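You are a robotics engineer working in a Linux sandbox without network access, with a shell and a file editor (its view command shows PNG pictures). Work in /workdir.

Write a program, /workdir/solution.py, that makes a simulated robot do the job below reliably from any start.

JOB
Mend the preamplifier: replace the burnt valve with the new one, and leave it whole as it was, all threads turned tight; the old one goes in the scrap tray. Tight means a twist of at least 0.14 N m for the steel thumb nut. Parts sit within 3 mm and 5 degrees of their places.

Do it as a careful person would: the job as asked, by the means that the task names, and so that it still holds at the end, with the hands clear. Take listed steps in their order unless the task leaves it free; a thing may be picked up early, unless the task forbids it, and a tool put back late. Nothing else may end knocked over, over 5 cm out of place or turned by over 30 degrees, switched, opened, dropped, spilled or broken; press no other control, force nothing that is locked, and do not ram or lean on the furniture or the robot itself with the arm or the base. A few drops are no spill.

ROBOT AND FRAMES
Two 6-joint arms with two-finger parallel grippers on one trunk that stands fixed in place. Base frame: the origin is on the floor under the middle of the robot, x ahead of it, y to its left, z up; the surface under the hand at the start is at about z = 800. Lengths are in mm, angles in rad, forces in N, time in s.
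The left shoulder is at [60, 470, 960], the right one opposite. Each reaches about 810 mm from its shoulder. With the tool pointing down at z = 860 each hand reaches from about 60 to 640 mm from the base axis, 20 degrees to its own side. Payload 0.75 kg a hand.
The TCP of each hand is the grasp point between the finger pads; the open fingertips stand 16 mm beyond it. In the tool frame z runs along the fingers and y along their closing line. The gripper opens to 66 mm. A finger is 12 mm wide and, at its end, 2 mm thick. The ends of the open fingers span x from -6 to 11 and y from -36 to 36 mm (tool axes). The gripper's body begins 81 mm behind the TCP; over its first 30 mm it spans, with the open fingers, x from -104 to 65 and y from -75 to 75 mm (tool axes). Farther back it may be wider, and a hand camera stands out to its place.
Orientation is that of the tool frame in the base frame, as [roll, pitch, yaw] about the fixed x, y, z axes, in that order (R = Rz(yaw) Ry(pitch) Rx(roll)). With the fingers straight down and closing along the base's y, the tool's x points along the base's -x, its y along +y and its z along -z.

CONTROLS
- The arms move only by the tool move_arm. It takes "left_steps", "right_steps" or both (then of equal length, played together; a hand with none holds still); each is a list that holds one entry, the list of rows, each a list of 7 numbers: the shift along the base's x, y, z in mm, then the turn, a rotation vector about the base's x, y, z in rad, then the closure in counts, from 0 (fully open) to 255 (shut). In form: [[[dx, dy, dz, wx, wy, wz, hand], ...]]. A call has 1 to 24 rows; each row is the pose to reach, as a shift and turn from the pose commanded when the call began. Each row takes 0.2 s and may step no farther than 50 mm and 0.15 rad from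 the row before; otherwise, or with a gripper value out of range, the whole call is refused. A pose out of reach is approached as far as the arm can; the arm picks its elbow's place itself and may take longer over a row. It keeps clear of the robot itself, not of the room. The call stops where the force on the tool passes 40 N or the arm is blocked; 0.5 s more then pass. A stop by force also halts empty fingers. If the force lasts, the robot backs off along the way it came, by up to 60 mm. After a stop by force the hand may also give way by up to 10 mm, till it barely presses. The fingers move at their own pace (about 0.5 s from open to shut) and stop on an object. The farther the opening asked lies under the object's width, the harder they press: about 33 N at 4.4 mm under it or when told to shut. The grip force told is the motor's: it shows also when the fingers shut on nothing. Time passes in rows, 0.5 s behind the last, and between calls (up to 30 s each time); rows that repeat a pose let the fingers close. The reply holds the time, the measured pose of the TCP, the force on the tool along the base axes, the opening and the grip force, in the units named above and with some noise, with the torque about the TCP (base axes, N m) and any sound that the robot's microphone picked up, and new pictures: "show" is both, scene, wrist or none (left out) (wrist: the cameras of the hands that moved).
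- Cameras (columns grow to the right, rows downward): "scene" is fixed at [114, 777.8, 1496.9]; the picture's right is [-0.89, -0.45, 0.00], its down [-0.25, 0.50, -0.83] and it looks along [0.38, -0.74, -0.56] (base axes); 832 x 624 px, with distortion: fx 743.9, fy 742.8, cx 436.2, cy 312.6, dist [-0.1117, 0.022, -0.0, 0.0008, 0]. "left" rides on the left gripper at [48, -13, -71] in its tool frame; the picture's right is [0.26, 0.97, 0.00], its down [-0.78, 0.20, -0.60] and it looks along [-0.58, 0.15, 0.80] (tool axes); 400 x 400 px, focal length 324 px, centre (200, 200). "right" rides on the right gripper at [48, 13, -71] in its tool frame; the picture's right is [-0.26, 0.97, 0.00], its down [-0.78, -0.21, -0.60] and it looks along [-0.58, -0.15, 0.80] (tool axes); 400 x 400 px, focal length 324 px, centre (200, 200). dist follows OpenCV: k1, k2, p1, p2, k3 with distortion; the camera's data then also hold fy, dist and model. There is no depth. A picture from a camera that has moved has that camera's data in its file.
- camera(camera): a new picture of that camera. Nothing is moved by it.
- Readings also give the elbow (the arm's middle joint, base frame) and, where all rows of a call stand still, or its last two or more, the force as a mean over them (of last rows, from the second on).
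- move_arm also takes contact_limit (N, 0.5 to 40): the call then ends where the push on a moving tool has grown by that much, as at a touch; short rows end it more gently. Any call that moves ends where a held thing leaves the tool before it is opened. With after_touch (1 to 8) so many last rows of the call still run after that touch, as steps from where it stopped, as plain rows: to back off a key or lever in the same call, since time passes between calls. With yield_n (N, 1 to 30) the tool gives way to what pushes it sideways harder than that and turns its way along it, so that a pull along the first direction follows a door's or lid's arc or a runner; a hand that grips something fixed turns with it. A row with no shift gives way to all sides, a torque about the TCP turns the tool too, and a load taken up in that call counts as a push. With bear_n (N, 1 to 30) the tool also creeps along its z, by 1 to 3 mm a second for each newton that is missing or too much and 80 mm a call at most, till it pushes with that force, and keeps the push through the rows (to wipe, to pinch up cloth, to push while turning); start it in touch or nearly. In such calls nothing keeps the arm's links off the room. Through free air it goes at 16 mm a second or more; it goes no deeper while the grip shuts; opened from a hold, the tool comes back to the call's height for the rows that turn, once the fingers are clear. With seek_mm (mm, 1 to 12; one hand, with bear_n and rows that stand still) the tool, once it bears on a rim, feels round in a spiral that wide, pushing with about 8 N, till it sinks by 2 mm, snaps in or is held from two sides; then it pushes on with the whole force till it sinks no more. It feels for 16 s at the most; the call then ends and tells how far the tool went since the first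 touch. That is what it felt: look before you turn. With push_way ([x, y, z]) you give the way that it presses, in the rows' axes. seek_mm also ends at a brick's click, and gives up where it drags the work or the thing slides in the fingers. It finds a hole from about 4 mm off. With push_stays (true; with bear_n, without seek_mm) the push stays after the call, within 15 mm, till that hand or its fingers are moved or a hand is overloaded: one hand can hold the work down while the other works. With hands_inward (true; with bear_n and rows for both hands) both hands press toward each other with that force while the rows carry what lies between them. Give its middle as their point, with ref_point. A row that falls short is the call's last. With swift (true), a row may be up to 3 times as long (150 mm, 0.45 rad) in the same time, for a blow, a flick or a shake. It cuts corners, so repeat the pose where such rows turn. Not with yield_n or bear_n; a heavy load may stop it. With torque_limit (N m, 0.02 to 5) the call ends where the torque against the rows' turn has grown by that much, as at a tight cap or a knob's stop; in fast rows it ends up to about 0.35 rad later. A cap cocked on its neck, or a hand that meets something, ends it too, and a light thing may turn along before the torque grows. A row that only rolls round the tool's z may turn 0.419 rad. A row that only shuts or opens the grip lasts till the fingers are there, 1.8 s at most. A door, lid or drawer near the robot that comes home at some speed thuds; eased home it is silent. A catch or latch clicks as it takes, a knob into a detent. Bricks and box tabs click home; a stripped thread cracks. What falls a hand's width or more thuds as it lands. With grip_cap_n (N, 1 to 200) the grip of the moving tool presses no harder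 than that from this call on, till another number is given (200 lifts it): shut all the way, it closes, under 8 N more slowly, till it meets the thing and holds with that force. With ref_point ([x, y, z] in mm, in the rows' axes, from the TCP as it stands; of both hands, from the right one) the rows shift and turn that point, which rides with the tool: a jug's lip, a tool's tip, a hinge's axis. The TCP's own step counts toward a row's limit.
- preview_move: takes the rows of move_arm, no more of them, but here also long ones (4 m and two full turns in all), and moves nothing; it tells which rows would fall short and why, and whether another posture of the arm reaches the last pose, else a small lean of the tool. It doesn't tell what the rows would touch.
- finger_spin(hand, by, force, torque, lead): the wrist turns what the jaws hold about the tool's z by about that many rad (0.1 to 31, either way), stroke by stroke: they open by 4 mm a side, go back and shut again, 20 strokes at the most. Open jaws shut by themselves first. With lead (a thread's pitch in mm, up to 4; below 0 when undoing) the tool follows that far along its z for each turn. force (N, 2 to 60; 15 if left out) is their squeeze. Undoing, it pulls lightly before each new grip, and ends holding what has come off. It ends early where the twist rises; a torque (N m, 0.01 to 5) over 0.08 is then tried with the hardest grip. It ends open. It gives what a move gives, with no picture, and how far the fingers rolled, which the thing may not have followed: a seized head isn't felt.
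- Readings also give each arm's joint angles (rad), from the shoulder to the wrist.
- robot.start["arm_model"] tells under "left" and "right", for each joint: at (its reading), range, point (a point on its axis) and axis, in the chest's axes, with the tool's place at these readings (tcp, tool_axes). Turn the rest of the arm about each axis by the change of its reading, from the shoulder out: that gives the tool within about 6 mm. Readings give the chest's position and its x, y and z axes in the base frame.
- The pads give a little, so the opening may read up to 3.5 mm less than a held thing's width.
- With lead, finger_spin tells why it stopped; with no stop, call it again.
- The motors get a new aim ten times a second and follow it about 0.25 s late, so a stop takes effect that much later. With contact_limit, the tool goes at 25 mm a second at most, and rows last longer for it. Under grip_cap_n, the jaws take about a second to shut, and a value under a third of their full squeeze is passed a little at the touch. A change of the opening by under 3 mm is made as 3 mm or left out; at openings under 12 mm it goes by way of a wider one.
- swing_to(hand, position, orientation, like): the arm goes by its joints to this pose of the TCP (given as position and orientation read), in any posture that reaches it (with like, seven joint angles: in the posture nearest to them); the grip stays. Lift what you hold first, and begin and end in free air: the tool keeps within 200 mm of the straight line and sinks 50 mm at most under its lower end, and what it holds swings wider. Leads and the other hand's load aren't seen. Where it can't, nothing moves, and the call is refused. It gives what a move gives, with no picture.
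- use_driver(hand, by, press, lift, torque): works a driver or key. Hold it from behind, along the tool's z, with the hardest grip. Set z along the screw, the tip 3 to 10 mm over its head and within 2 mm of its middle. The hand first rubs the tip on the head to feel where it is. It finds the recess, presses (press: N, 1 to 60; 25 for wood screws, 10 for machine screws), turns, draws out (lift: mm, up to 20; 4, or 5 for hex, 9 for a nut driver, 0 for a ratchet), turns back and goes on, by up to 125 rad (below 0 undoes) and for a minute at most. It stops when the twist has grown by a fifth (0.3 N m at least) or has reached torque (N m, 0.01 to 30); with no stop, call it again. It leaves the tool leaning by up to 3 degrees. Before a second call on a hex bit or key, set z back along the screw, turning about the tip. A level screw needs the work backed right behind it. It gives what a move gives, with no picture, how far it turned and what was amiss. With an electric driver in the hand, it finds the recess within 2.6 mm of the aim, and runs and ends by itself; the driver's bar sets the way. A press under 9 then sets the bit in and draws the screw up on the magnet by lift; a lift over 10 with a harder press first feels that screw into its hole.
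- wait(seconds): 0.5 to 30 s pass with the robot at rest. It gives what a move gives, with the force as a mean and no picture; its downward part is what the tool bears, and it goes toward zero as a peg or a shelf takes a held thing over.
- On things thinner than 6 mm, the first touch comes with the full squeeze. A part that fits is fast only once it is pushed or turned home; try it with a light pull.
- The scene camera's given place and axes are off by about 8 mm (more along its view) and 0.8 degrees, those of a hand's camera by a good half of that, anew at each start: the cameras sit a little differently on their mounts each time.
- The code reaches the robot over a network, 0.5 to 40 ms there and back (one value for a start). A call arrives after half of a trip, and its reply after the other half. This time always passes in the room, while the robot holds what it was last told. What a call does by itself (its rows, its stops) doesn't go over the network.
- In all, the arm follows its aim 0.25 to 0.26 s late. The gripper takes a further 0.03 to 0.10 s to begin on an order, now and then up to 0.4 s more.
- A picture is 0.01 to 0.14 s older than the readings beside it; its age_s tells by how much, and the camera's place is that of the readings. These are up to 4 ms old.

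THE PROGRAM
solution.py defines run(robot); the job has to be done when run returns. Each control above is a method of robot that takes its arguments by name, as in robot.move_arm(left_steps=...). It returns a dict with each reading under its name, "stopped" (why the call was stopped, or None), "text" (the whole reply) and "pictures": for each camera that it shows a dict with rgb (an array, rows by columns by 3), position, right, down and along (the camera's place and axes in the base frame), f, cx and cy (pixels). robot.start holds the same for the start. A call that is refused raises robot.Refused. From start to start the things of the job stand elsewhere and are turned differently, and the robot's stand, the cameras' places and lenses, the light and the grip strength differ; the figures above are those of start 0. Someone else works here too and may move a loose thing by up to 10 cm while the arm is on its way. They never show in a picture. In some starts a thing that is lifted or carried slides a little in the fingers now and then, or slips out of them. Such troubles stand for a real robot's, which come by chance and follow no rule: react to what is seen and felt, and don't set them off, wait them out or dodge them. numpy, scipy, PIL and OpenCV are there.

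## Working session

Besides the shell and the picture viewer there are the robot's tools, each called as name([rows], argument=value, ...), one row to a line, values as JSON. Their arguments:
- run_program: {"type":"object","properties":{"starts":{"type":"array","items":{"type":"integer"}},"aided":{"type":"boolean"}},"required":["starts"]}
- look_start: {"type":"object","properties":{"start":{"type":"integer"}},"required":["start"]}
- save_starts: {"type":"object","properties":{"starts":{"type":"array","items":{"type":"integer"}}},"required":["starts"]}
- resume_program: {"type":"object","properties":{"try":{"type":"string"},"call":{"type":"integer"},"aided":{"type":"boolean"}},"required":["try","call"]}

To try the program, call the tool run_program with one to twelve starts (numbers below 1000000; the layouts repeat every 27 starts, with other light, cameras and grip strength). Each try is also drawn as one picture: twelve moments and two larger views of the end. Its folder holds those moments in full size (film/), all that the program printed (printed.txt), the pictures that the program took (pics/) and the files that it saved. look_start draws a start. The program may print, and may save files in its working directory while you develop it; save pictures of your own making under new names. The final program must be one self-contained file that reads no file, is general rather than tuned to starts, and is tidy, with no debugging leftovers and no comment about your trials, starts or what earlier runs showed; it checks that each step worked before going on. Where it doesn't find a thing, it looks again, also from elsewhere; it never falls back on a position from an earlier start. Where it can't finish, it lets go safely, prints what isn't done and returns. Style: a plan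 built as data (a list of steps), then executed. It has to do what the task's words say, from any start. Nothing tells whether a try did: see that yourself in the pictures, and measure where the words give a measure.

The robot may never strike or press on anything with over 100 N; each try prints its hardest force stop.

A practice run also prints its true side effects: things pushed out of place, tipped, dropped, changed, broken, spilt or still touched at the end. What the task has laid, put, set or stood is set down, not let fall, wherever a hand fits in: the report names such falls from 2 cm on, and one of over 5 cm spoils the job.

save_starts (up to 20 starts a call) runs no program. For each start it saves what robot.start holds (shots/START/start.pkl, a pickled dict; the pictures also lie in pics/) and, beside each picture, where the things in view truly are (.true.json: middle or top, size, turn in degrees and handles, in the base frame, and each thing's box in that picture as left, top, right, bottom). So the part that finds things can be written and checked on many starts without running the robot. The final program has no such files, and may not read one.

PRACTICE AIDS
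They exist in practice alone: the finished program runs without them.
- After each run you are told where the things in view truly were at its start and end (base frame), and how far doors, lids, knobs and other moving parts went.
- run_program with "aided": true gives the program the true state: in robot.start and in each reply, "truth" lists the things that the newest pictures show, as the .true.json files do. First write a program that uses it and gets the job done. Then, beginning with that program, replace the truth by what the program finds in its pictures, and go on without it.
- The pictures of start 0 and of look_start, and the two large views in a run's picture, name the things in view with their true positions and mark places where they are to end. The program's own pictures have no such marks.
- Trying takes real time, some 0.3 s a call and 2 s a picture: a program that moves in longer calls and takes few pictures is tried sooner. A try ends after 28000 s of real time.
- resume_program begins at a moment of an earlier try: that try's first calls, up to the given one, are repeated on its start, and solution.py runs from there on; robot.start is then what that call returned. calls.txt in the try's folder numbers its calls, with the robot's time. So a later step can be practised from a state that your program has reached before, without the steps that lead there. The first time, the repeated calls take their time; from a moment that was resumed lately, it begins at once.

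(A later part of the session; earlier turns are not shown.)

```bash
cd /workdir; cat src/30_vision.py
```

```text
# ---------------------------------------------------------------- seeing

SURE = 0.55     # share of a shape's edges that a picture must show


def sample(image, pixels):
    grid = (pixels.reshape(len(pixels), -1, 2) - 0.5).astype(np.float32)
    return cv2.remap(image, grid, None, cv2.INTER_LINEAR).reshape(*pixels.shape[:-1], -1)


class View:
    """A picture, its colour gradients and a mask of what the hand hides in it."""

    def __init__(self, picture):
        rgb = np.asarray(picture["rgb"], np.float32)
        self.size = np.array(rgb.shape[1::-1])
        self.focal, self.centre = picture["f"], np.array([picture["cx"], picture["cy"]])
        u, _, vt = np.linalg.svd(np.array([picture[axis] for axis in ("right", "down", "along")]).T)
        self.told = pose(picture["position"], u @ vt)
        self.tone = np.log(cv2.GaussianBlur(rgb, (0, 0), 0.9) + 25)
        self.gradients = [cv2.Sobel(self.tone, cv2.CV_32F, *way, scale=1 / 8) for way in ((1, 0), (0, 1))]
        self.hidden = np.zeros(rgb.shape[:2], np.uint8)

    def project(self, camera, points):
        local = moved(inv(camera), points)
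        return local[..., :2] / np.maximum(local[..., 2:], 1) * self.focal + self.centre

    def on_plane(self, camera, pixels, z):
        """Where the rays through these pixels meet the level plane at height z."""
        rays = np.c_[(pixels - self.centre) / self.focal, np.ones(len(pixels))] @ camera[:3, :3].T
        return camera[:3, 3] + rays * ((z - camera[2, 3]) / np.minimum(rays[:, 2:], -0.05))

    def hide(self, camera, points, margin=5):
        outline = cv2.convexHull(np.clip(self.project(camera, points), -3000, 3000).astype(np.int32))
        cv2.fillConvexPoly(self.hidden, outline, 1)
        cv2.polylines(self.hidden, [outline], True, 1, 2 * margin)

    def shows(self, pixels, border=3):
        inside = ((pixels > border) & (pixels < self.size - border)).all(-1)
        index = np.clip(pixels, 0, self.size - 1).astype(int)
        return inside & (self.hidden[index[..., 1], index[..., 0]] == 0)

    def contrast(self, pixels, normals, changes):
        """How clearly an edge with that normal and change of colour runs through each pixel."""
        gx, gy = (sample(gradient, pixels) for gradient in self.gradients)
        nx, ny = normals[..., :1], normals[..., 1:]
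        across, along = gx * nx + gy * ny, gy * nx - gx * ny
        strength = np.where(changes.any(-1), (across * changes).sum(-1), norm(across, axis=-1))
        return np.maximum(strength - 0.7 * norm(along, axis=-1), 0)


class Outline:
    """The edges of a shape that a camera can see, as they should lie in its picture."""

    def __init__(self, view, shape, camera):
        edges = shape.edges_from(camera[:3, 3])
        depth = moved(inv(camera), edges[:, :3])[:, 2]
        pixels = view.project(camera, edges[:, :3])
        ways = view.project(camera, edges[:, :3] + edges[:, 3:6]) - pixels
        seen = (depth > 10) & view.shows(pixels) & (norm(ways, axis=1) * depth / view.focal > 0.15)
        seen[seen] = ~shape.hides(edges[seen, :3], camera[:3, 3])
        self.view, self.camera, self.count = view, camera, int(seen.sum())
        self.points, self.pixels, self.changes = edges[seen, :3], pixels[seen], edges[seen, 6:]
        self.ways = unit(ways[seen])
        self.normals = self.ways[:, ::-1] * (1, -1)

    def offsets(self, reach):
        """How far across each edge the picture has one, and how clear that one is (0 to 1)."""
        steps = np.arange(-reach - 1, reach + 1.01, 0.5)
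        normals, changes = self.normals[:, None], self.changes[:, None]
        pixels = self.pixels[:, None] + steps[:, None] * normals
        profile = np.mean([self.view.contrast(pixels + aside * self.ways[:, None], normals, changes)
                           for aside in (-1.2, 0, 1.2)], 0) * self.view.shows(pixels, 1)
        middle = profile[:, 1:-1]
        peaks = (middle >= profile[:, :-2]) & (middle > profile[:, 2:]) & (middle > 0.025)
        merit = peaks * np.sqrt(np.minimum(middle, 0.3)) * np.exp(-0.5 * (steps[1:-1] / (0.6 * reach)) ** 2)
        rows, best = np.arange(self.count), merit.argmax(1)
        before, peak, after = (profile[rows, best + k] for k in range(3))
        offsets = steps[best + 1] + 0.25 * (before - after) / np.minimum(before - 2 * peak + after, -1e-9)
        found = merit[rows, best] > 0
        return np.where(found, offsets, 0), found * np.minimum(peak / 0.08, 1)

    def sensitivity(self):
        """How the edges move across themselves when the camera is nudged."""
        return slopes(lambda step: (self.view.project(nudged(self.camera, step), self.points)
                                    * self.normals).sum(1), 6)

    def best_shifts(self, span):
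        """Shifts of the whole outline in the picture, those that meet most edges first."""
        steps = np.arange(-span, span + 1, 2.0)
        shifts = np.stack(np.meshgrid(steps, steps), -1).reshape(-1, 2)
        some = slice(None, None, max(1, self.count // 300))
        met = self.view.contrast(self.pixels[some, None] + shifts, self.normals[some, None], self.changes[some, None])
        score = np.minimum(met, 0.1).mean(0).reshape(len(steps), -1).astype(np.float32)
        return shifts[summits(cv2.GaussianBlur(score, (0, 0), 0.7), 3)]


def summits(score, size):
    """Flat indices of the local maxima of a map, the highest first."""
    index = np.flatnonzero(score == cv2.dilate(score, np.ones((size, size))))
    return index[np.argsort(-score.ravel()[index])]


@dataclass
class Fit:
    frame: np.ndarray
    information: np.ndarray = None
    support: float = 0.0    # share of the expected edges that the picture shows
    count: int = 0

    def merit(self):
        return self.support * self.count ** 0.25


def align(outlines, guess, prior, reaches, start):
    """Move the camera till the outlines that it should see lie on the pictures' edges."""
    fit = Fit(start)
    for reach in reaches:
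        seen = [outline for outline in outlines(fit.frame) if outline.count >= 8]
        if not seen:
            return Fit(guess)
        offsets, weights = np.hstack([outline.offsets(reach) for outline in seen])
        slope = np.vstack([outline.sensitivity() for outline in seen])
        step, astray = np.zeros(6), between(fit.frame, guess)
        for _ in range(5):
            trust = 0.25 * weights / (1 + ((offsets - slope @ step) / (0.25 * reach)) ** 2) ** 2
            information = slope.T @ (trust[:, None] * slope)
            step = solve(information + prior, slope.T @ (trust * offsets) - prior @ astray)
        support = np.mean(weights * (np.abs(offsets - slope @ step) < 1))
        fit = Fit(nudged(fit.frame, step), information, support, len(offsets))
    return fit


def fit_camera(view, shape, guess, prior, span):
    """The camera's pose in the shape's frame, sought up to `span` pixels from the guess."""
    reaches = (8, 6, 5, 4, 3, 2, 2) if span > 20 else (5, 4, 3, 2, 2)

    def fits_around(camera):
        outline = Outline(view, shape, camera)
        for right, down in outline.best_shifts(span)[:1 + span // 20] if outline.count >= 20 else ():
            start = nudged(camera, np.r_[0, 0, 0, camera[:3, :3] @ (down, -right, 0) * 0.85 / view.focal])
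            yield align(lambda at: [Outline(view, shape, at)], guess, prior, reaches, start)

    fits = [Fit(guess), *fits_around(guess)]
    if span > 30:
        for roll in (-0.06, 0.06):
            fits += fits_around(nudged(guess, np.r_[0, 0, 0, guess[:3, 2] * roll]))
        fits += fits_around(max(fits, key=Fit.merit).frame)
    return max(fits, key=Fit.merit)


def fit_thing(view, shape, camera, guess, sigmas, span):
    """A thing's pose near the guess, which may be off by the sigmas in the thing's own axes."""
    eye = inv(guess) @ camera
    lever = np.eye(6)
    lever[:3, 3:] = -np.cross(np.eye(3), eye[:3, 3])
    fit = fit_camera(view, shape, eye, inv(lever @ spread(sigmas) @ lever.T), span)
    return Fit(camera @ inv(fit.frame), None, fit.support, fit.count)


def blue_patches(view, camera):
    """Places that would put the amplifier's blue top plate where the picture is blue."""
    xs, ys = np.arange(100, 800, 10.0), np.arange(-500, 600, 10.0)
    plane = np.stack(np.broadcast_arrays(xs[:, None], ys, 859.0), -1)
    pixels = view.project(camera, plane)
    tone = sample(view.tone, pixels)
    blueness = tone[..., 2] - tone[..., 0]
    seen = view.shows(pixels)
    blue = seen * np.clip((blueness - np.median(blueness[seen]) - 0.22) / 0.15, 0, 1)
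    footprint, front_strip = np.full((25, 29), -0.7), np.zeros((25, 29))
    footprint[8:, 3:-3], front_strip[8:12, 3:-3] = 0.2, 1
    score = sum(cv2.filter2D(layer, -1, pattern, borderType=cv2.BORDER_CONSTANT)
                for layer, pattern in ((blue, footprint), (1.5 * blue - 0.5 * seen, front_strip)))
    return [upright(*plane.reshape(-1, 3)[index, :2]) for index in summits(score, 7)[:3]]


def red_tray(view, camera):
    """The place of the largest red patch, and whether it has the tray's outline; or None."""
    red = (view.tone[..., 0] - view.tone[..., 1:].max(-1) > 0.42) & (view.hidden == 0)
    red = cv2.morphologyEx(red.astype(np.uint8), cv2.MORPH_OPEN, np.ones((3, 3)))
    patches = []
    for contour in cv2.findContours(red, cv2.RETR_EXTERNAL, cv2.CHAIN_APPROX_NONE)[0]:
        rim = view.on_plane(camera, contour[:, 0] + 0.5, BOARD + 22)[:, :2].astype(np.float32)
        (x, y), sides, angle = cv2.minAreaRect(rim)
        if 1500 < cv2.contourArea(rim) < 16000 and np.hypot(x, y) < 550:
            whole = np.abs(np.sort(sides) - (89, 114)).max() < 13
            yaw = (angle + 90 * (sides[0] < sides[1])) * DEG
            patches.append((whole, cv2.contourArea(rim), upright(x, y, BOARD, yaw)))
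    if not patches:
        return None, False
    whole, _, place = max(patches, key=lambda patch: patch[:2])
    return place, whole
```

```bash
cd /workdir; cat src/40_arm.py
```

```text
# ---------------------------------------------------------------- the hand and the arm

UPPER_ARM, FOREARM, WRIST = np.array([59.55, 0, 300]), 300.0, 199.7
REACH = 594.0   # shoulder to wrist; farther out the force readings are useless
JOINT_RANGE = np.array([[-165, -98, 5, -100, 8, -168], [165, 68, 170, 100, 120, 168]]) * DEG
COMPLIANCE = np.array([5, 5.3, 5.3, 20, 12, 100]) / 1000    # rad per N m
DOWNWARD = pose(rotation=np.diag([-1.0, 1, -1]))
# The middle of the pads, with its z on the line from the wrist through it.
PINCH = pose((2.8, 0, 9), turned((0, 2.8 / (WRIST + 9), 0)))


def finger(opening, side, lengths):
    """Corners of a finger, in the tool frame, at these lengths from its tip."""
    return np.array([(x, side * (opening / 2 + y), 16 - length) for length in lengths
                     for x in (8.2 + 0.2 * length, -1.4 - 0.36 * length)
                     for y in (0.05 + 0.1 * length, 2.05 + 0.45 * length)])


def hand_points(opening):
    """Points on the fingers, the gripper's body and the camera, in the tool frame."""
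    fingers = np.vstack([finger(opening, side, range(0, 61, 5)) for side in (-1, 1)])
    body = [(x, y, -81) for x in np.linspace(-104, 65, 8) for y in np.linspace(-75, 75, 7)]
    camera = [(x, y, -58) for x in (35, 50, 65) for y in np.linspace(-36, 36, 7)]
    return np.vstack([fingers, (fingers[2::4] + fingers[1::4]) / 2, body, camera])


def finger_outline(view, mount, opening):
    shape = Shape()
    for side in (-1, 1):
        corners = finger(opening, side, (0, 42))
        hull = cv2.convexHull(view.project(mount, corners).astype(np.float32), returnPoints=False).ravel()
        for a, b in zip(hull, np.roll(hull, -1)):
            if min(a, b) < 4:
                shape.line(corners[a], corners[b], int(norm(corners[a] - corners[b])) + 4, LIGHTER)
    return Outline(view, shape, mount)


class Arm:
    """One arm: where its hand truly is, and how to get it somewhere despite its soft joints."""

    def __init__(self, robot, side):
        self.robot, self.side, self.sign = robot, side, 1 if side == "left" else -1
        self.shoulder = np.array(robot.start["chest position"]) + (60, 470 * self.sign, 0)
        self.base = np.eye(4)           # the robot's frame in the amplifier's
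        self.offsets = np.zeros(6)      # true joint angles less their readings
        self.read(robot.start)
        self.mount = self.told_mount = inv(self.told) @ View(robot.start["pictures"][side]).told
        # Covariance of the joint offsets, the camera's mount and the base.
        self.doubt = spread(np.array([1.5, 1.2, 1.5, 3, 3, 2.5]) * DEG, [0.7] * 3, [0.2 * DEG] * 3,
                            15, 15, 4, np.array([0.4, 0.4, 2]) * DEG)
        self.last_look = self.joints
        self.aim, self.samples = self.felt_aim(), 1
        self.opening = 66.0
        self.held, self.hold = None, None

    # Kinematics, in the robot's frame.

    def forward(self, joints):
        """The tool's pose and its Jacobian."""
        axes = np.array([(0, 0, -self.sign), (0, 1, 0), (0, 1, 0)] * 2, float)
        axes[5] = axes[0]
        links = {2: UPPER_ARM, 3: (0, 0, FOREARM)}
        point, rotation, points, ways = self.shoulder, np.eye(3), [], []
        for index, (axis, angle) in enumerate(zip(axes, joints)):
            point = point + rotation @ links.get(index, (0, 0, 0))
            points.append(point)
            ways.append(rotation @ axis)
            rotation = rotation @ turned(axis * angle)
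        point = point + rotation[:, 2] * WRIST
        return pose(point, rotation), np.hstack([np.cross(ways, point - np.array(points)), ways]).T

    def inverse(self, tool):
        wrist = moved(tool, (0, 0, -WRIST)) - self.shoulder
        upper, span = norm(UPPER_ARM), norm(wrist)
        slant = np.arctan2(norm(wrist[:2]), wrist[2])
        lift = slant - np.arccos(min(1, (upper ** 2 + span ** 2 - FOREARM ** 2) / (2 * upper * span)))
        lift -= np.arctan2(UPPER_ARM[0], UPPER_ARM[2])
        fore = slant + np.arccos(min(1, (FOREARM ** 2 + span ** 2 - upper ** 2) / (2 * FOREARM * span)))
        rest = (turned((0, 0, heading(wrist))) @ turned((0, fore, 0))).T @ tool[:3, :3]
        return np.array([-self.sign * heading(wrist), lift, fore - lift, -self.sign * heading(rest[:, 2]),
                         np.arccos(np.clip(rest[2, 2], -1, 1)), -self.sign * np.arctan2(rest[2, 1], -rest[2, 0])])

    # The same in the amplifier's frame, with the errors that the camera has shown.

    def tool(self, joints=None):
        return self.base @ self.forward((self.joints if joints is None else joints) + self.offsets)[0]

    def camera(self):
        return self.tool() @ self.mount

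    def joints_for(self, tool):
        return self.inverse(inv(self.base) @ tool) - self.offsets

    def bearing(self, point):
        return heading(point - moved(self.base, self.shoulder))

    def reaches(self, tool):
        wrist = moved(inv(self.base) @ tool, (0, 0, -WRIST))
        joints = self.joints_for(tool)
        return (norm(wrist - self.shoulder) < self.span() - 3
                and (JOINT_RANGE[0] < joints).all() and (joints < JOINT_RANGE[1]).all())

    def span(self):
        """The true distance from shoulder to wrist at which the readings tell REACH."""
        return REACH - 60 * self.offsets[2]

    def within_reach(self, tool, pivot=None):
        """The pose, leant about the pivot towards the shoulder as far as the arm needs."""
        pivot = (tool @ PINCH)[:3, 3] if pivot is None else pivot
        wrist, shoulder = moved(tool, (0, 0, -WRIST)) - pivot, moved(self.base, self.shoulder) - pivot
        a, b = norm(wrist), norm(shoulder)
        allowed = np.arccos(np.clip((a * a + b * b - self.span() ** 2) / (2 * a * b), -1, 1))
        lean = max(0, np.arccos(wrist @ shoulder / (a * b)) - allowed)
        return about(pivot, unit(np.cross(wrist, shoulder)) * lean) @ tool

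    # Readings.

    def read(self, reply):
        self.reply = reply
        self.width, self.force, self.torque, position, angles, joints = (
            np.array(reply[f"{self.side}_{name}"]) for name in
            ("grip_width", "contact_force", "ft_torque", "position", "orientation", "joint angles"))
        self.told = pose(position, Rotation.from_euler("xyz", angles).as_matrix())
        joints = np.delete(joints, 2)
        tool, slope = self.forward(joints)
        weighted = slope.T * np.repeat([1 / 0.08 ** 2, 1 / 5e-4 ** 2], 3)
        self.joints = joints + solve(weighted @ slope + np.eye(6) / 5e-4 ** 2, weighted @ between(self.told, tool))

    def heard(self, *sounds):
        lines = [line for line in self.reply["text"].splitlines() if line.startswith("heard")]
        return any(sound in line for line in lines for sound in sounds)

    @staticmethod
    def sag_and_play(joints):
        """How far the joints hang beyond their aim, and by how much friction can hold them off that."""
        radius = (UPPER_ARM[0] * np.cos(joints[1]) + UPPER_ARM[2] * np.sin(joints[1])
                  + FOREARM * np.sin(joints[1] + joints[2]))
        lean = np.sin(joints[[1, 2, 4]].sum())
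        return np.array([[0, 0.038 * radius, 8 + 4 * lean, 0, 9 * lean, 0],
                         [2, 0.026 * radius, 7, 2.5, 3.5, 2]]) / 1000

    def load(self):
        """The joint torques that the force and torque readings stand for."""
        tool, slope = self.forward(self.joints)
        at_wrist = slope[:3, :3] - np.cross(slope[3:, :3].T, tool[:3, 2] * WRIST).T
        return np.r_[self.force @ at_wrist / 1000, self.torque @ slope[3:, 3:]]

    def felt_aim(self):
        return self.joints - self.sag_and_play(self.joints)[0] - COMPLIANCE * self.load()

    def twist(self):
        """The torque with which the held thing resists a clockwise turn."""
        return float(-self.torque @ self.told[:3, 2])

    # Moving.

    def send(self, aims, opening=None, **options):
        """Give the motors these aims in turn; returns why the move was stopped, if it was."""
        self.opening = self.opening if opening is None else opening
        closure = float(np.clip(255 * (1 - self.opening / 66), 0, 255))
        path, last = [], self.aim
        for aim in aims:
            step = between(self.forward(aim)[0], self.forward(last)[0])
            count = int(max(norm(step[:3]) / 45, norm(step[3:]) / (0.4 if options.get("swift") else 0.14))) + 1
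            path += list(np.linspace(last, aim, count + 1)[1:])
            last = aim
        for first in range(0, len(path), 24):
            start = self.forward(self.aim)[0]
            rows = [[*map(float, between(self.forward(aim)[0], start)), closure] for aim in path[first:first + 24]]
            try:
                self.read(self.robot.move_arm(**{f"{self.side}_steps": [rows]}, **options))
            except self.robot.Refused as refusal:
                raise Mishap(str(refusal)) from refusal
            self.aim = path[first + len(rows) - 1]
            stopped = self.reply["stopped"] or "out of reach" in self.reply["text"] and "out of reach"
            if stopped:
                self.aim, self.samples = self.felt_aim(), 1
                return stopped
        return None

    def move(self, aims, opening=None):
        stopped = self.send(aims, opening)
        if stopped:
            raise Mishap(stopped)

    def follow(self, path, opening=None):
        """Go through these joint angles, aiming ahead by what sag and friction take away."""
        sag, play = self.sag_and_play(self.joints)
        lead, at, aims = np.clip((self.aim + sag - self.joints) / play, -1.3, 1.3), self.joints, []
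        for joints in path:
            going = np.abs(joints - at) > 4e-4
            lead, at = np.where(going, np.sign(joints - at), lead), np.where(going, joints, at)
            sag, play = self.sag_and_play(joints)
            aims.append(at - sag + lead * play)
        self.move(aims + aims[-1:], opening)
        if np.abs(self.joints - path[-1]).max() > 0.1:
            raise Mishap(f"the {self.side} arm is held up on its way")
        if np.abs(self.load()).max() < 5:
            self.samples += 1
            self.aim = self.aim + max(0.15, 1 / self.samples) * (self.felt_aim() - self.aim)

    def line(self, start, end):
        """Joint angles along a straight line between two poses, with a soft start and stop."""
        first, last = (self.joints_for(self.within_reach(tool)) for tool in (start, end))
        points = [(tool @ PINCH)[:3, 3] for tool in (start, end)]
        turn = max(np.abs(last - first)[[0, 5]].max(), norm(between(self.tool(last), self.tool(first))[3:]))
        count = int(1.5 * max(norm(points[1] - points[0]) / 30, turn / 0.13)) + 2
        level = norm(between(end, start)[3:]) < 0.3
        path = []
        for part in np.arange(1, count + 1) / count:
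            part = part * part * (3 - 2 * part)
            tool = nudged(start, between(end, start) * part) if level else self.tool(first + (last - first) * part)
            shift = points[0] + (points[1] - points[0]) * part - (tool @ PINCH)[:3, 3]
            path.append(np.clip(self.joints_for(self.within_reach(pose(shift) @ tool)), *JOINT_RANGE))
        return path

    def go(self, tool, opening=None):
        self.follow(self.line(self.tool(), tool), opening)

    def trim(self, tool, point=PINCH, tolerance=0.7, above=0, yaw_tolerance=2 * DEG, tries=8):
        """Bring a point on the hand to its goal, or to that far above it on the shoulder's arc.

        Every move scatters a little, so only the joints that have to move are asked to,
        the others are left slack, and the first result that is good enough is kept.
        """
        limits = np.array([tolerance, tolerance, 1.3, 0.8 * DEG, 0.8 * DEG, yaw_tolerance])
        for attempt in range(tries + 1):
            slope = self.slope(point)
            shear = np.eye(6)
            shear[:2, 2] = -slope[:2, 1] / slope[2, 1]
            error = shear @ between(tool @ point, self.tool() @ point) + (0, 0, above, 0, 0, 0)
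            error, slope = error / limits, shear @ slope / limits[:, None]
            good = max(norm(error[:2]), np.abs(error).max()) < 1
            if good or attempt == tries:
                return good
            chosen = np.array(list(product((0.0, 1.0), repeat=6)))
            slopes_of = slope * chosen[:, None]
            steps = solve(slopes_of.transpose(0, 2, 1) @ slopes_of + np.eye(6) * 2000, (error @ slopes_of)[..., None])[..., 0]
            self.creep(steps[np.argmin(norm(error - steps @ slope.T, axis=1) ** 2 + 0.3 * chosen.sum(1))])

    def slope(self, point):
        return slopes(lambda step: between(self.tool(self.joints + step) @ point, self.tool() @ point), 6)

    def creep(self, step):
        """Turn some joints a little, and learn from how far they got."""
        before, edge = self.joints, self.slack_aim() + 0.8 * np.sign(step) * self.sag_and_play(self.joints)[1]
        self.move([edge + step * part for part in (0, 0.6, 1)])
        self.aim = self.aim + 0.4 * np.clip(self.joints - before - step, -0.008, 0.008)

    def land(self, depth):
        """Sink by the shoulder joint alone, which leaves the hand on its line."""
        drop = depth / -self.slope(PINCH)[2, 1] + self.sag_and_play(self.joints)[1, 1]
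        slack = self.slack_aim()
        self.move([slack + (0, drop * part, 0, 0, 0, 0) for part in (0.5, 0.7, 0.85, 1, 1)])

    def slack_aim(self):
        """The aim with which the arm stays where it is and presses on nothing."""
        return self.joints - self.sag_and_play(self.joints)[0]

    def relax(self):
        self.move([self.slack_aim()] * 2)

    def pull(self, slack, force):
        """Pull straight up with that force, starting from a slack aim; below 0 it pushes down."""
        lever = self.forward(self.joints + self.offsets)[1][2] / 1000
        goal = slack + COMPLIANCE * lever * force
        self.move([(self.aim + goal) / 2, goal])

    def grip(self, opening):
        self.move([self.aim], opening)

    def roll(self, angle, opening, **options):
        """Turn about the pinch with the wrist alone, anticlockwise from above; may be stopped."""
        start = self.forward(self.joints)[0] @ PINCH
        aims = [self.aim] if opening != self.opening else []
        for part in np.linspace(0, 1, int(abs(angle) / 0.36) + 2)[1:]:
            change = self.inverse(start @ upright(yaw=-angle * part) @ inv(PINCH)) - self.joints
            change[5] = (change[5] - self.sign * angle * part + np.pi) % (2 * np.pi) - np.pi + self.sign * angle * part
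            aims.append(self.aim + change * (0, 0, 0, 1.3, 1.3, 1))
        return self.send(aims, opening, swift=True, **options)

    # Looking.

    def picture(self, fingers_hidden=True):
        view = View(self.robot.camera(camera=self.side)["pictures"][self.side])
        self.joints = self.inverse(view.told @ inv(self.told_mount))
        for side in (-1, 1) if fingers_hidden else ():
            links = [(x, side * (self.width / 2 + y), z) for x, z in ((34, -34), (-24, -50)) for y in (5, 32)]
            view.hide(self.mount, np.vstack([finger(self.width, side, (0, 52)), links]))
        return view

    def fit_mount(self):
        """Find how the camera sits on the hand from the fingers' outlines."""
        shots = []
        for opening in (24, 44, 66):
            self.grip(opening)
            shots.append((self.picture(fingers_hidden=False), float(self.width)))
        fit = align(lambda mount: [finger_outline(view, mount, width) for view, width in shots], self.mount,
                    inv(spread([4] * 3, [0.006] * 3)), (30, 20, 12, 8, 5, 3, 2, 2), self.mount)
        if fit.support < 0.5:
            raise Mishap(f"the {self.side} camera does not show the fingers clearly")
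        self.mount = fit.frame

    def corrected(self, change):
        centre = np.array([0, 0, 900.0])
        return (self.offsets + change[:6], nudged(self.mount, change[6:12]),
                pose(change[12:15]) @ about(centre, change[15:]) @ self.base)

    def loosen(self, shift, turn):
        """Allow for the amplifier having slid or turned by about that much."""
        self.doubt = self.doubt + spread([0] * 12, shift, shift, 0, 0, 0, turn)

    def sight(self, view, shape, wide=False):
        """Correct the arm's errors by a view of the amplifier (a Kalman update); returns the fit."""
        camera = self.camera()

        def camera_error(change):
            offsets, mount, base = self.corrected(change)
            return between(base @ self.forward(self.joints + offsets)[0] @ mount, camera)

        slope = slopes(camera_error, 18)
        travelled = min(np.abs(self.joints - self.last_look).sum(), 2) + 0.03
        doubt = self.doubt + travelled * spread([0.1 * DEG] * 6, [0] * 6, [0.4] * 3, [0.02 * DEG] * 3)
        expected = slope @ doubt @ slope.T + spread([0.15] * 3, [0.05 * DEG] * 3)
        prior = inv(4 * expected)
        fit = fit_camera(view, shape, camera, prior, 50 if wide else 10)
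        if fit.support > SURE:
            gain = doubt @ slope.T @ inv(np.eye(6) + fit.information @ expected)
            change = gain @ (fit.information + prior) @ between(fit.frame, camera)
            self.offsets, self.mount, self.base = self.corrected(change)
            self.doubt, self.last_look = doubt - gain @ fit.information @ slope @ doubt, self.joints
        return fit
```

```bash
cd /workdir; cat src/50_job.py
```

```text
# ---------------------------------------------------------------- the job

YAWS = np.arange(-180, 180, 15) * DEG
TILTS = np.array([0, 3, 6, 9, 12, 16, 20, 25]) * DEG
LAY_TILT = 42 * DEG
SPOTS = [(-100, 190), (-100, 250), (-100, 310), (-105, 10), (-105, -35), (-105, 130), (-100, -110)]
GUARD_SPOTS = [(20, 250), (45, 255)]
RELAY_SPOTS = [(-100, -110), (-100, -145), (-105, -45), (-105, -10)]
SEARCH = [(0, 0), (0, 0)] + [(1.2 * np.cos(angle), 1.2 * np.sin(angle)) for angle in np.arange(6) * 144 * DEG]
THREAD, LEAD = 4.6, 0.8 / (2 * np.pi)   # a nut's travel, and its rise per rad
TIGHT = 0.26    # N m as read; the reading may be 0.1 too high


def holding(kind, tilt=0.0):
    """A part's pose in the tool frame when it stands upright and the hand is tilted."""
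    return PINCH @ DOWNWARD @ pose(rotation=turned((0, tilt, 0))) @ upright(z=-kind.pinch)


def outline_points(thing):
    return np.vstack([thing.shape.edges_from(np.array([50, 0, 150.0]))[::3, :3], (0, 0, 0), (0, 0, thing.kind.height)])


class Job:
    def __init__(self, robot):
        self.left, self.right = self.arms = [Arm(robot, "left"), Arm(robot, "right")]
        self.things = things_of_the_job()
        self.busy = list(self.arms)     # arms that are not at rest

    # Keeping clear.

    def clearances(self, points, besides=None):
        """How near the points come to the board and to each solid on it."""
        gaps = [thing.shape.gaps(moved(inv(thing.place), points)) for thing in self.things.values()
                if thing is not besides and thing.state not in ("held", "scrapped")]
        return np.concatenate(gaps + [[points[:, 2].min() - BOARD]])

    def best_pose(self, arm, thing, places, hold):
        """Of these places for the thing, the one with most room for the hand; None if none will do."""
        hand, choices = hand_points(thing.kind.opening), []
        for place in places:
            tool = place @ inv(hold)
            if arm.reaches(tool) and arm.reaches(raised(tool, thing.kind.draw)):
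                gaps = self.clearances(moved(tool, hand), thing)
                cost = (np.maximum(14 - gaps, 0) ** 2).sum() + 8 * arm.joints_for(tool)[5] ** 2
                if gaps.min() > 1:
                    choices.append((cost, place))
        return min(choices, key=lambda choice: choice[0])[1] if choices else None

    def best_turn(self, arm, thing, place, hold):
        """The place, turned as suits the hand if the thing is round. Threads need the wrist mid-range."""
        if not thing.kind.round:
            return self.best_pose(arm, thing, [place], hold)
        threading = thing.kind.fixing == "thread" and norm(place[:3, 3] - thing.seat[:3, 3]) < 10
        yaws = [arm.bearing(place[:3, 3])] if threading else YAWS
        return self.best_pose(arm, thing, [upright(*place[:3, 3], yaw) for yaw in yaws], hold)

    def choose_grip(self, thing, places, arms=None, tilts=TILTS):
        """An arm and a hold that serve at all these places, the hand as upright as can be."""
        for tilt in tilts:
            for arm in arms or self.arms:
                hold = holding(thing.kind, tilt)
                if all(self.best_turn(arm, thing, place, hold) is not None for place in places):
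                    return arm, hold
        return None, None

    def travel(self, arm, goal, opening=None):
        """Up, across and down to the goal, no higher than it takes to clear everything."""
        for other in self.busy:
            if other is not arm:
                self.rest(other)
        self.busy = [arm]
        self.cross(arm, goal, opening)

    def cross(self, arm, goal, opening=None):
        start, points = arm.tool(), hand_points(66)
        if norm(between(goal, start)[:2]) < 8 and norm(between(goal, start)[3:]) < 0.2:
            return arm.go(goal, opening)
        if arm.held:
            points = np.vstack([points, moved(arm.hold, outline_points(arm.held))])
        for height in np.arange(min(start[2, 3], goal[2, 3], 1130), 1140, 12):
            over = [raised(tool, max(height - tool[2, 3], 0)) for tool in (start, goal)]
            path = arm.line(*over)
            if self.clearances(np.vstack([moved(arm.tool(joints), points) for joints in path])).min() > 20:
                break
        if height > start[2, 3] + 3:
            up = arm.line(start, over[0])
            path = up + up[-1:] + path
        if height > goal[2, 3] + 3:
            path = path + path[-1:] + arm.line(over[1], goal)
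        return arm.follow(path, opening)

    def rest(self, arm):
        self.cross(arm, arm.base @ upright(300, 440 * arm.sign, 1130) @ DOWNWARD)

    # Finding things.

    def assembly(self):
        shape = Shape()
        for thing in self.things.values():
            if thing.state == "mounted":
                shape.include(thing.shape, thing.place)
        return shape

    def viewpoint(self, arm, target, distance, yaw):
        """A pose from which the target is seen in a part of the picture that the hand leaves free."""
        in_view = moved(arm.mount, distance * np.array((-0.34, -0.35, 1) if arm.held else (0, -0.3, 1)))
        return arm.within_reach(upright(*target, yaw) @ DOWNWARD @ pose(-in_view), np.array(target, float))

    def look(self, arm, needed=True, wide=False):
        """Take a picture and correct the arm by what it shows of the amplifier."""
        view = arm.picture()
        fingers = view.hidden.copy()
        if arm.held:
            view.hide(arm.mount, moved(arm.hold, outline_points(arm.held)), 8)
        shape = self.assembly()
        if needed or Outline(view, shape, arm.camera()).count > 120:
            if arm.sight(view, shape, wide).support < SURE and needed:
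                arm.loosen(4, 1.5 * DEG)
                if arm.sight(view, shape, wide=True).support < SURE:
                    raise Mishap("the amplifier is not where it was")
        view.hidden = fingers
        return view

    def find_amplifier(self, arm):
        """Search from high up, at one station after another, until the amplifier is recognised."""
        for station in (None, (280, 200), (280, 0), (380, 300), (380, 100), (200, 350)):
            if station:
                arm.go(arm.base @ upright(*station, 1130) @ DOWNWARD)
            view = arm.picture()
            for place in blue_patches(view, inv(arm.base) @ arm.camera()):
                before, arm.base = arm.base, inv(place)
                if arm.sight(view, self.assembly(), wide=True).support > SURE:
                    return
                arm.base = before
        raise Mishap("the amplifier is nowhere to be seen")

    def find_tray(self, arm):
        tray = self.things.get("tray")
        targets = [tuple(tray.place[:2, 3])] if tray else []
        targets += [(0, -230), (-60, -300), (80, -220), (0, -380), (-80, -150)]
        for _ in range(8):
            target = (*targets.pop(0), BOARD + 20)
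            self.travel(arm, self.viewpoint(arm, target, 300, arm.bearing(target) / 2))
            place, whole = red_tray(self.look(arm, needed=False), arm.camera())
            if whole:
                self.things["tray"] = Thing("tray", tray_shape(), place)
                return self.things["tray"]
            if place is not None and norm(place[:2, 3] - target[:2]) > 20:
                targets.insert(0, tuple(place[:2, 3]))
            if not targets:
                break
        raise Mishap("the scrap tray is nowhere to be seen")

    def spot(self, arm, view, thing, span=24):
        """Correct a loose thing's place by the view; False if it is not seen about there."""
        sigmas = (8, 8, 1.5, 0.3 * DEG, 0.3 * DEG, (0.1 if thing.kind.round else 5) * DEG)
        fit = fit_thing(view, thing.shape, arm.camera(), thing.place, sigmas, span)
        if fit.support > 0.35:
            thing.place = upright(*fit.frame[:3, 3], heading(fit.frame[:, 0]))
        return fit.support > 0.35

    def check_hold(self, arm, view):
        """See how the held thing sits between the fingers."""
        thing = arm.held
        if abs(arm.width - thing.kind.width) > 3:
            raise Mishap(f"the {thing.name} is no longer in the hand")
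        pinch = upright(z=thing.kind.pinch)
        shape = Shape().include(thing.shape, inv(pinch))
        sigmas = (0.8, 0.2, 1.5, 0.3 * DEG, 1.5 * DEG, (0.1 if thing.kind.round else 1) * DEG)
        fit = fit_thing(view, shape, arm.mount, arm.hold @ pinch, sigmas, 10)
        if fit.support > 2:
            arm.hold = fit.frame @ inv(pinch)

    # Handling.

    def take(self, arm, thing, hold):
        """Come down on the thing, looking twice on the way, and shut the fingers on it."""
        kind, planned = thing.kind, thing.place
        yaw = heading(self.best_turn(arm, thing, thing.place, hold)[:, 0])

        def grip_pose():
            return (upright(*thing.place[:3, 3], yaw) if kind.round else thing.place) @ inv(hold)

        clear = kind.height - kind.pinch + 14
        for rise, opening in ((clear + 35, 66), (clear, kind.opening)):
            self.travel(arm, raised(grip_pose(), rise), opening)
            view = self.look(arm, needed=thing.state == "mounted")
            if thing.state == "loose" and not self.spot(arm, view, thing):
                raise Mishap(f"the {thing.name} is not where it was")
        if norm(between(thing.place, planned)[:3]) > 15:
            raise Mishap(f"the {thing.name} has been moved")
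        arm.trim(raised(grip_pose(), clear), tolerance=1.2, tries=2)
        arm.go(raised(grip_pose(), 2))
        arm.trim(grip_pose(), yaw_tolerance=(3 if kind.round else 0.5) * DEG)
        arm.relax()
        if kind.fixing == "thread" and thing.state == "mounted":
            return
        self.shut(arm, thing)

    def shut(self, arm, thing):
        kind = thing.kind
        arm.grip(0)
        if abs(arm.width - kind.width) > 2.5:
            arm.grip(kind.opening)
            raise Mishap(f"the fingers missed the {thing.name}")
        seen = inv(arm.tool()) @ thing.place @ upright(z=kind.pinch)
        pitch = np.arctan2(seen[0, 2], -seen[2, 2])
        arm.hold = pose(seen[:3, 3] * (1, 0, 1), turned((0, -pitch, 0))) @ DOWNWARD @ upright(z=-kind.pinch)
        if thing.state == "loose" or kind.fixing == "rest":
            arm.held, thing.state = thing, "held"

    def lift(self, arm, thing):
        arm.held, thing.state = thing, "held"
        foot = (arm.tool() @ arm.hold)[2, 3]
        arm.go(raised(arm.tool(), max(thing.place[2, 3] + thing.kind.draw + 10 - foot, 10)))
        if abs(arm.width - thing.kind.width) > 3:
            raise Mishap(f"the {thing.name} did not come along")

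    def release(self, arm, thing, place, state):
        """Open the fingers without a jerk and rise clear of the thing."""
        arm.relax()
        arm.grip(thing.kind.opening)
        arm.held, thing.place, thing.state = None, place, state
        arm.go(raised(arm.tool(), thing.kind.height - thing.kind.pinch + 20))

    def free_spot(self, arm, thing, spots):
        """The first of the spots on the board where the held thing and the hand have room."""
        for spot in spots:
            place = upright(*spot, BOARD, heading(thing.seat[:, 0]))
            if self.clearances(moved(place, outline_points(thing)), thing)[:-1].min() > 22:
                place = self.best_turn(arm, thing, place, arm.hold)
                if place is not None:
                    return place
        raise Mishap(f"there is no room for the {thing.name}")

    def set_down(self, arm, thing, spots):
        place = self.free_spot(arm, thing, spots)
        self.travel(arm, raised(place, 16) @ inv(arm.hold))
        self.check_hold(arm, self.look(arm, needed=False))
        arm.go(raised(place, 5) @ inv(arm.hold))
        arm.trim(raised(place, 4) @ inv(arm.hold), arm.hold, tolerance=1, tries=2)
        arm.go(raised(place, -3) @ inv(arm.hold))
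        x, y = (arm.tool() @ arm.hold)[:2, 3]
        self.release(arm, thing, upright(x, y, BOARD, heading(place[:, 0])), "loose")
        if not self.spot(arm, self.look(arm, needed=False), thing):
            raise Mishap(f"the {thing.name} does not stand where it was put")

    def unscrew(self, arm, nut, hold):
        """Stroke by stroke, until a light pull lifts the nut."""
        swing = self.swing_of(hold)
        for stroke, angle in enumerate(np.arange(0, 24 * np.pi, 2 * swing)):
            self.regrip(arm, nut, hold, -swing, min(angle * LEAD, THREAD + 0.5), stroke % 4 == 2)
            self.work_nut(arm, nut, 2 * swing)
            if angle * LEAD > THREAD - 0.6 and self.comes_up(arm):
                return
        raise Mishap(f"the {nut.name} does not come off")

    @staticmethod
    def swing_of(hold):
        """Half a stroke on a nut; a hand that has to lean makes shorter ones."""
        return np.pi / 2 if (inv(PINCH) @ hold)[2, 2] < -0.999 else np.pi / 3

    def comes_up(self, arm):
        """Whether the gripped nut follows a light pull."""
        slack, height = arm.slack_aim(), arm.tool()[2, 3]
        for force, rise in ((9, 1), (14, 3.5)):
            arm.pull(slack, force)
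            if arm.tool()[2, 3] < height + rise:
                arm.pull(slack, 0)
                return False
        return True

    def regrip(self, arm, nut, hold, angle, height, with_look):
        """Open, turn the wrist to that angle and centre the pads on the nut, which is that high up its stud."""
        stopped = arm.roll(angle - arm.sign * arm.joints[5], NUT.opening)
        if stopped:
            raise Mishap(stopped)
        if with_look:
            arm.loosen(0.7, 0.2 * DEG)
            self.look(arm, needed=False)
        x, y, z = nut.seat[:3, 3]
        square = upright(x, y, z + height, arm.bearing(nut.seat[:3, 3])) @ inv(hold)
        arm.trim(square @ PINCH @ upright(yaw=-angle) @ inv(PINCH), tolerance=1.1, yaw_tolerance=1, tries=3)

    def work_nut(self, arm, nut, angle, **options):
        stopped = arm.roll(angle, 0, **options)
        if stopped and "torque" not in stopped:
            raise Mishap(stopped)
        if abs(arm.width - NUT.width) > 3:
            raise Mishap(f"the fingers lost the {nut.name}")
        return stopped

    def unplug(self, arm, thing):
        """Pull straight up, harder and harder, until the part comes out of its socket."""
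        slack, height = arm.slack_aim(), arm.tool()[2, 3]
        for force in range(8, 44, 2):
            arm.pull(slack, force)
            if arm.heard("pop") or arm.tool()[2, 3] > height + 8:
                return
        arm.pull(slack, 0)
        raise Mishap(f"the {thing.name} does not come out")

    def remove(self, arm, thing, hold):
        """Take a part off the amplifier, or a loose one off the board."""
        mounted = thing.state == "mounted"
        self.take(arm, thing, hold)
        if mounted and thing.kind.fixing == "thread":
            self.unscrew(arm, thing, hold)
            arm.hold = holding(NUT)
        if mounted and thing.kind.fixing == "plug":
            self.unplug(arm, thing)
        for other in self.arms if mounted else ():
            other.loosen(1, 0.4 * DEG)
        self.lift(arm, thing)

    def hover(self, arm, thing):
        """Bring the held part just over the mouth of its seat; returns the seat, turned to suit the hand."""
        seat = self.best_turn(arm, thing, thing.seat, arm.hold)
        if seat is None:
            raise Mishap(f"the {thing.name} sits badly in the hand")
        for rise in (22, 8):
            self.travel(arm, raised(seat, thing.kind.draw + rise) @ inv(arm.hold))
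            self.check_hold(arm, self.look(arm))
        if thing.kind.draw > thing.kind.mouth + 10:
            arm.trim(raised(seat, thing.kind.draw + 5) @ inv(arm.hold), arm.hold)
            arm.go(raised(seat, thing.kind.mouth + 9) @ inv(arm.hold))
        return seat

    def landings(self, arm, thing):
        """Lower the held part on its seat, then again and again a little to one side of it."""
        kind, seat = thing.kind, self.hover(arm, thing)
        for x, y in SEARCH:
            mouth = pose((x, y, kind.mouth)) @ seat
            for _ in range(3):
                arm.trim(mouth @ inv(arm.hold), arm.hold, 0.45, 5, (3 if kind.round else 0.3) * DEG, 12)
                arm.land(self.height_over(arm, mouth) + 7)
                if self.height_over(arm, mouth) < -3 or norm(between(arm.tool() @ arm.hold, mouth)[:2]) < 0.8:
                    yield self.height_over(arm, seat)
                    break
                arm.go(raised(mouth, 7) @ inv(arm.hold))
            arm.go(raised(mouth, 7) @ inv(arm.hold))
            self.check_hold(arm, self.look(arm))
        raise Mishap(f"the {thing.name} does not go onto its seat")

    @staticmethod
    def height_over(arm, place):
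        return (arm.tool() @ arm.hold)[2, 3] - place[2, 3]

    def plug_in(self, arm, thing):
        """Press straight down, harder and harder, until the part is heard to snap in."""
        for _ in self.landings(arm, thing):
            slack = arm.slack_aim()
            for force in range(10, 30, 2):
                arm.pull(slack, -force)
                if arm.heard("snap"):
                    return
                if self.height_over(arm, thing.seat) < -2:
                    break

    def lay_on(self, arm, thing):
        """Let a part down over its studs."""
        next(height for height in self.landings(arm, thing) if height < thing.kind.mouth - 3)
        arm.go(raised(thing.seat, -1) @ inv(arm.hold))
        if self.height_over(arm, thing.seat) > 3:
            raise Mishap(f"the {thing.name} catches on the studs")

    def screw_on(self, arm, nut):
        next(height for height in self.landings(arm, nut) if height < NUT.mouth - 3)
        hold, swing = arm.hold, self.swing_of(arm.hold)
        self.work_nut(arm, nut, -swing / 2)
        arm.held, nut.place, nut.state = None, nut.seat, "mounted"
        for stroke, angle in enumerate(np.arange(0, 24 * np.pi, 2 * swing)):
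            self.regrip(arm, nut, hold, swing, max(THREAD - angle * LEAD, 0), stroke % 4 == 2)
            if self.work_nut(arm, nut, -2 * swing, torque_limit=0.14, grip_cap_n=20) or arm.twist() > 0.2:
                return self.tighten(arm, nut, hold)
        raise Mishap(f"the {nut.name} does not run down its thread")

    def tighten(self, arm, nut, hold):
        """Take a fresh grip and turn by small steps until the nut resists enough."""
        self.regrip(arm, nut, hold, 0, 0, True)
        arm.send([arm.aim], 0, grip_cap_n=200)
        for _ in range(30):
            self.work_nut(arm, nut, -0.012)
            if arm.twist() > TIGHT:
                return
        raise Mishap(f"the {nut.name} does not get tight")

    # The steps of the plan. Each starts from the state that things are in, so it can be repeated.

    def find_work(self, amplifier):
        for arm in self.arms:
            arm.fit_mount()
        self.right.go(self.right.base @ upright(300, -440, 1130) @ DOWNWARD)
        self.busy = [self.left]
        self.find_amplifier(self.left)
        for distance, yaw in ((270, 10), (210, -70), (200, 60)):
            self.travel(self.left, self.viewpoint(self.left, (10, 0, 880), distance, yaw * DEG))
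            self.look(self.left, wide=True)
        self.right.base = self.left.base
        for distance, yaw in ((300, 20), (240, 80)):
            self.travel(self.right, self.viewpoint(self.right, (0, -50, 880), distance, yaw * DEG))
            self.look(self.right, wide=True)
        self.find_tray(self.right)

    def holder_of(self, thing):
        return next((arm for arm in self.arms if arm.held is thing), None)

    def fetch(self, thing, goals, arms=None):
        """Have the thing in a hand that can also take it to the goals; returns that arm."""
        arm = self.holder_of(thing)
        if arm is None:
            arm, hold = self.choose_grip(thing, [thing.place, *goals], arms)
            if arm is None:
                raise Mishap(f"no hand can get at the {thing.name}")
            self.remove(arm, thing, hold)
        return arm

    def take_off(self, part):
        if part.state != "loose":
            self.set_down(self.fetch(part, []), part, GUARD_SPOTS if part.kind is GUARD else SPOTS)

    def scrap(self, valve):
        if valve.state == "mounted" or self.left.held is valve:
            arm = self.fetch(valve, [])
            if arm is self.left:
                self.set_down(arm, valve, RELAY_SPOTS)
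        arm = self.fetch(valve, [], [self.right])
        tray = self.find_tray(arm)
        places = [upright(*tray.place[:2, 3], BOARD + 9, yaw) @ pose(rotation=turned((0, tilt, 0)))
                  for yaw in YAWS for tilt in (-LAY_TILT, LAY_TILT)]
        places = [pose((*-22 * unit(place[:2, 2]), 0)) @ place for place in places]
        place = self.best_pose(arm, valve, places, arm.hold)
        if place is None:
            raise Mishap("the hand has no room over the tray")
        self.travel(arm, raised(place, 35) @ inv(arm.hold))
        arm.go(place @ inv(arm.hold))
        self.release(arm, valve, place, "scrapped")
        self.find_tray(arm)

    def put_on(self, part):
        arm = self.fetch(part, [part.seat])
        if part.kind.fixing == "thread":
            self.screw_on(arm, part)
        elif part.kind.fixing == "plug":
            self.plug_in(arm, part)
        else:
            self.lay_on(arm, part)
        self.release(arm, part, part.seat, "mounted")
        for other in self.arms:
            other.loosen(1, 0.4 * DEG)

    def inspect(self, amplifier):
        self.travel(self.left, self.viewpoint(self.left, (0, 0, 900), 230, 0))
        self.look(self.left)
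        self.rest(self.left)

    def attempt(self, action, name):
        for _ in range(ATTEMPTS):
            getattr(self, action)(self.things[name])
            return True
        return False


def run(robot):
    job = Job(robot)
    for index, (action, name) in enumerate(PLAN):
        if not job.attempt(action, name):
            print("Not done:", ", ".join(f"{action} {name}" for action, name in PLAN[index:]))
            return
    print("The preamplifier is mended.")
```

```bash
cd /workdir; ls runs | tail -30 | tr '\n' ' '; echo; ls runs/024_start24 runs/024_start24/pics | head -40; cat t32.py; cat zoom.py; for s in 19 0 6 18 13 24; do grep -h "mount" runs/024_start$s/trace.txt; done
```

```text
006_start19 007_start19 008_start19 009_start19 010_start19 011_start19 012_start19 013_start19 014_start19 015_start19 016_start19 017_start19 018_start19 019_start19 020_start19 021_start19 022_start0 022_start18 022_start19 022_start6 023_start24 024_start0 024_start13 024_start18 024_start19 024_start24 024_start6 025_start19 026_start19 027_start19 
runs/024_start24:
calls.txt
film
film.png
pics
printed.txt
send.pkl
solution.py
state_0.pkl
trace.txt

runs/024_start24/pics:
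000_left.json
000_left.png
000_right.json
000_right.png
000_scene.json
000_scene.png
002_left.json
002_left.png
004_left.json
004_left.png
006_left.json
006_left.png
008_right.json
008_right.png
011_right.json
011_right.png
013_right.json
013_right.png
import pickle,glob
from ba import *
np.set_printoptions(precision=1,suppress=True,linewidth=220)
def valve():
    s=Shape(); s.cylinder(0,0,9.3,43.8,44.7); s.ring(0,0,44.3,9.45,44); s.cylinder(0,0,4,9,44)
    s.ring(0,0,15.3,9.1,36); s.ring(0,0,8.9,10.2,36); return s
ims=[]; prev=None
for f in sorted(glob.glob('runs/024_start19/ov/*.pkl'))+sorted(glob.glob('runs/022_start19/ov/*.pkl')):
    n,cam,guess,fr,side,w,mount,held,ne,pics,truth=pickle.load(open(f,'rb'))
    if n<286 or not held or side!='left': continue
    v=View(pics[side])
    for sd in(-1,1): v.hide(mount,finger(w,sd,(0,52)),2)
    pv=upright(z=27); sh=Shape().include(valve(),inv(pv)); g=guess@upright(z=-7)
    fit=fit_thing(v,sh,cam,g,(.8,.5,1.5,.3*DEG,4*DEG,.1*DEG),10)
    T=truth if isinstance(truth,list) else truth['things']; t=[t for t in T if t['name']=='new valve'][0]
    d=between(inv(g)@fit.frame,np.eye(4)); foot=(inv(g)@fit.frame@inv(pv))[:2,3]
    print(n,round(fit.support,2),fit.count,d*[1,1,1,57.3,57.3,57.3],'foot',foot,'true tilt',t['tilt'],t['centre'])
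    ims.append(draw(v,sh,inv(fit.frame)@cam,(0,0,8),66,300))
sheet(ims[:8],4)
V=pickle.load(open('runs/025_start19/views.pkl','rb')); views=[]
for name,cam,pic,hid in V[7:]:
    v=View(pic); v.hidden=hid; f=fit_thing(v,nut_shape(),cam,upright(-97.5,190,815),(3,3,.3,.001,.001,.001),20); print(f.frame[:3,3],f.support); views.append((v,inv(f.frame)@cam))
def make(p):
    s=Shape(); s.cylinder(0,0,p['r0'],p['z0'],p['z1'],5); s.ring(0,0,p['z0'],p['r0']); s.ring(0,0,p['z1'],p['r1']); s.ring(0,0,p['z1'],p['b'],16); return s
adjust(views,make,dict(r0=10.7,z0=3,r1=10.7,z1=14,b=2.7),{'*':1.,'z1':.1},(.6,.6,.3,.002,.002,.002))
import cv2,numpy as np,sys
def load(f,g=0.6):
    im=cv2.imread(f); return (255*(im/255.)**g).astype(np.uint8)
if __name__=='__main__':
    out=sys.argv[1]; k=float(sys.argv[2]); cols=int(sys.argv[3]); ims=[]
    for a in sys.argv[4:]:
        f,*r=a.split(':'); im=load(f)
        if r:
            x0,y0,x1,y1=map(int,r[0].split(',')); im=im[y0:y1,x0:x1]
        im=cv2.resize(im,None,fx=k,fy=k,interpolation=cv2.INTER_CUBIC)
        cv2.putText(im,f.split('/')[-1],(5,15),0,.5,(0,255,255),1); ims.append(im)
    H=max(i.shape[0] for i in ims); W=max(i.shape[1] for i in ims)
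    ims=[cv2.copyMakeBorder(i,0,H-i.shape[0],0,W-i.shape[1],0) for i in ims]
    while len(ims)%cols: ims.append(ims[0]*0)
    cv2.imwrite(out,np.vstack([np.hstack(ims[i:i+cols]) for i in range(0,len(ims),cols)]))
   6     4   mount [ 3.6  1.  -4.2 -0.1 -0.1 -0.3]
  12     7   mount [2.4 1.2 4.  0.2 0.  0.1]
   6     4   mount [-1.4  2.9 10.9  0.2  0.  -0.6]
  12     7   mount [ 0.4  7.3  3.  -0.   0.1  0. ]
   6     4   mount [ 0.4  1.7  4.4 -0.3  0.1  0.2]
  12     7   mount [-1.6 -1.   5.3 -0.3 -0.   0.4]
   6     4   mount [-1.4  3.9  3.4 -0.1 -0.3 -0. ]
  12     7   mount [-5.9 -0.4  6.7  0.2 -0.1  0.1]
   6     3   mount [ 0.8  2.8 -5.8 -0.1 -0.  -0.2]
  12     6   mount [ 3.8  2.8 -8.1 -0.   0.1 -0.2]
   6     3   mount [-1.8  1.   8.4  0.3 -0.3 -0.5]
    arm.fit_mount()
  File "/workdir/mend.py", line 830, in fit_mount
```

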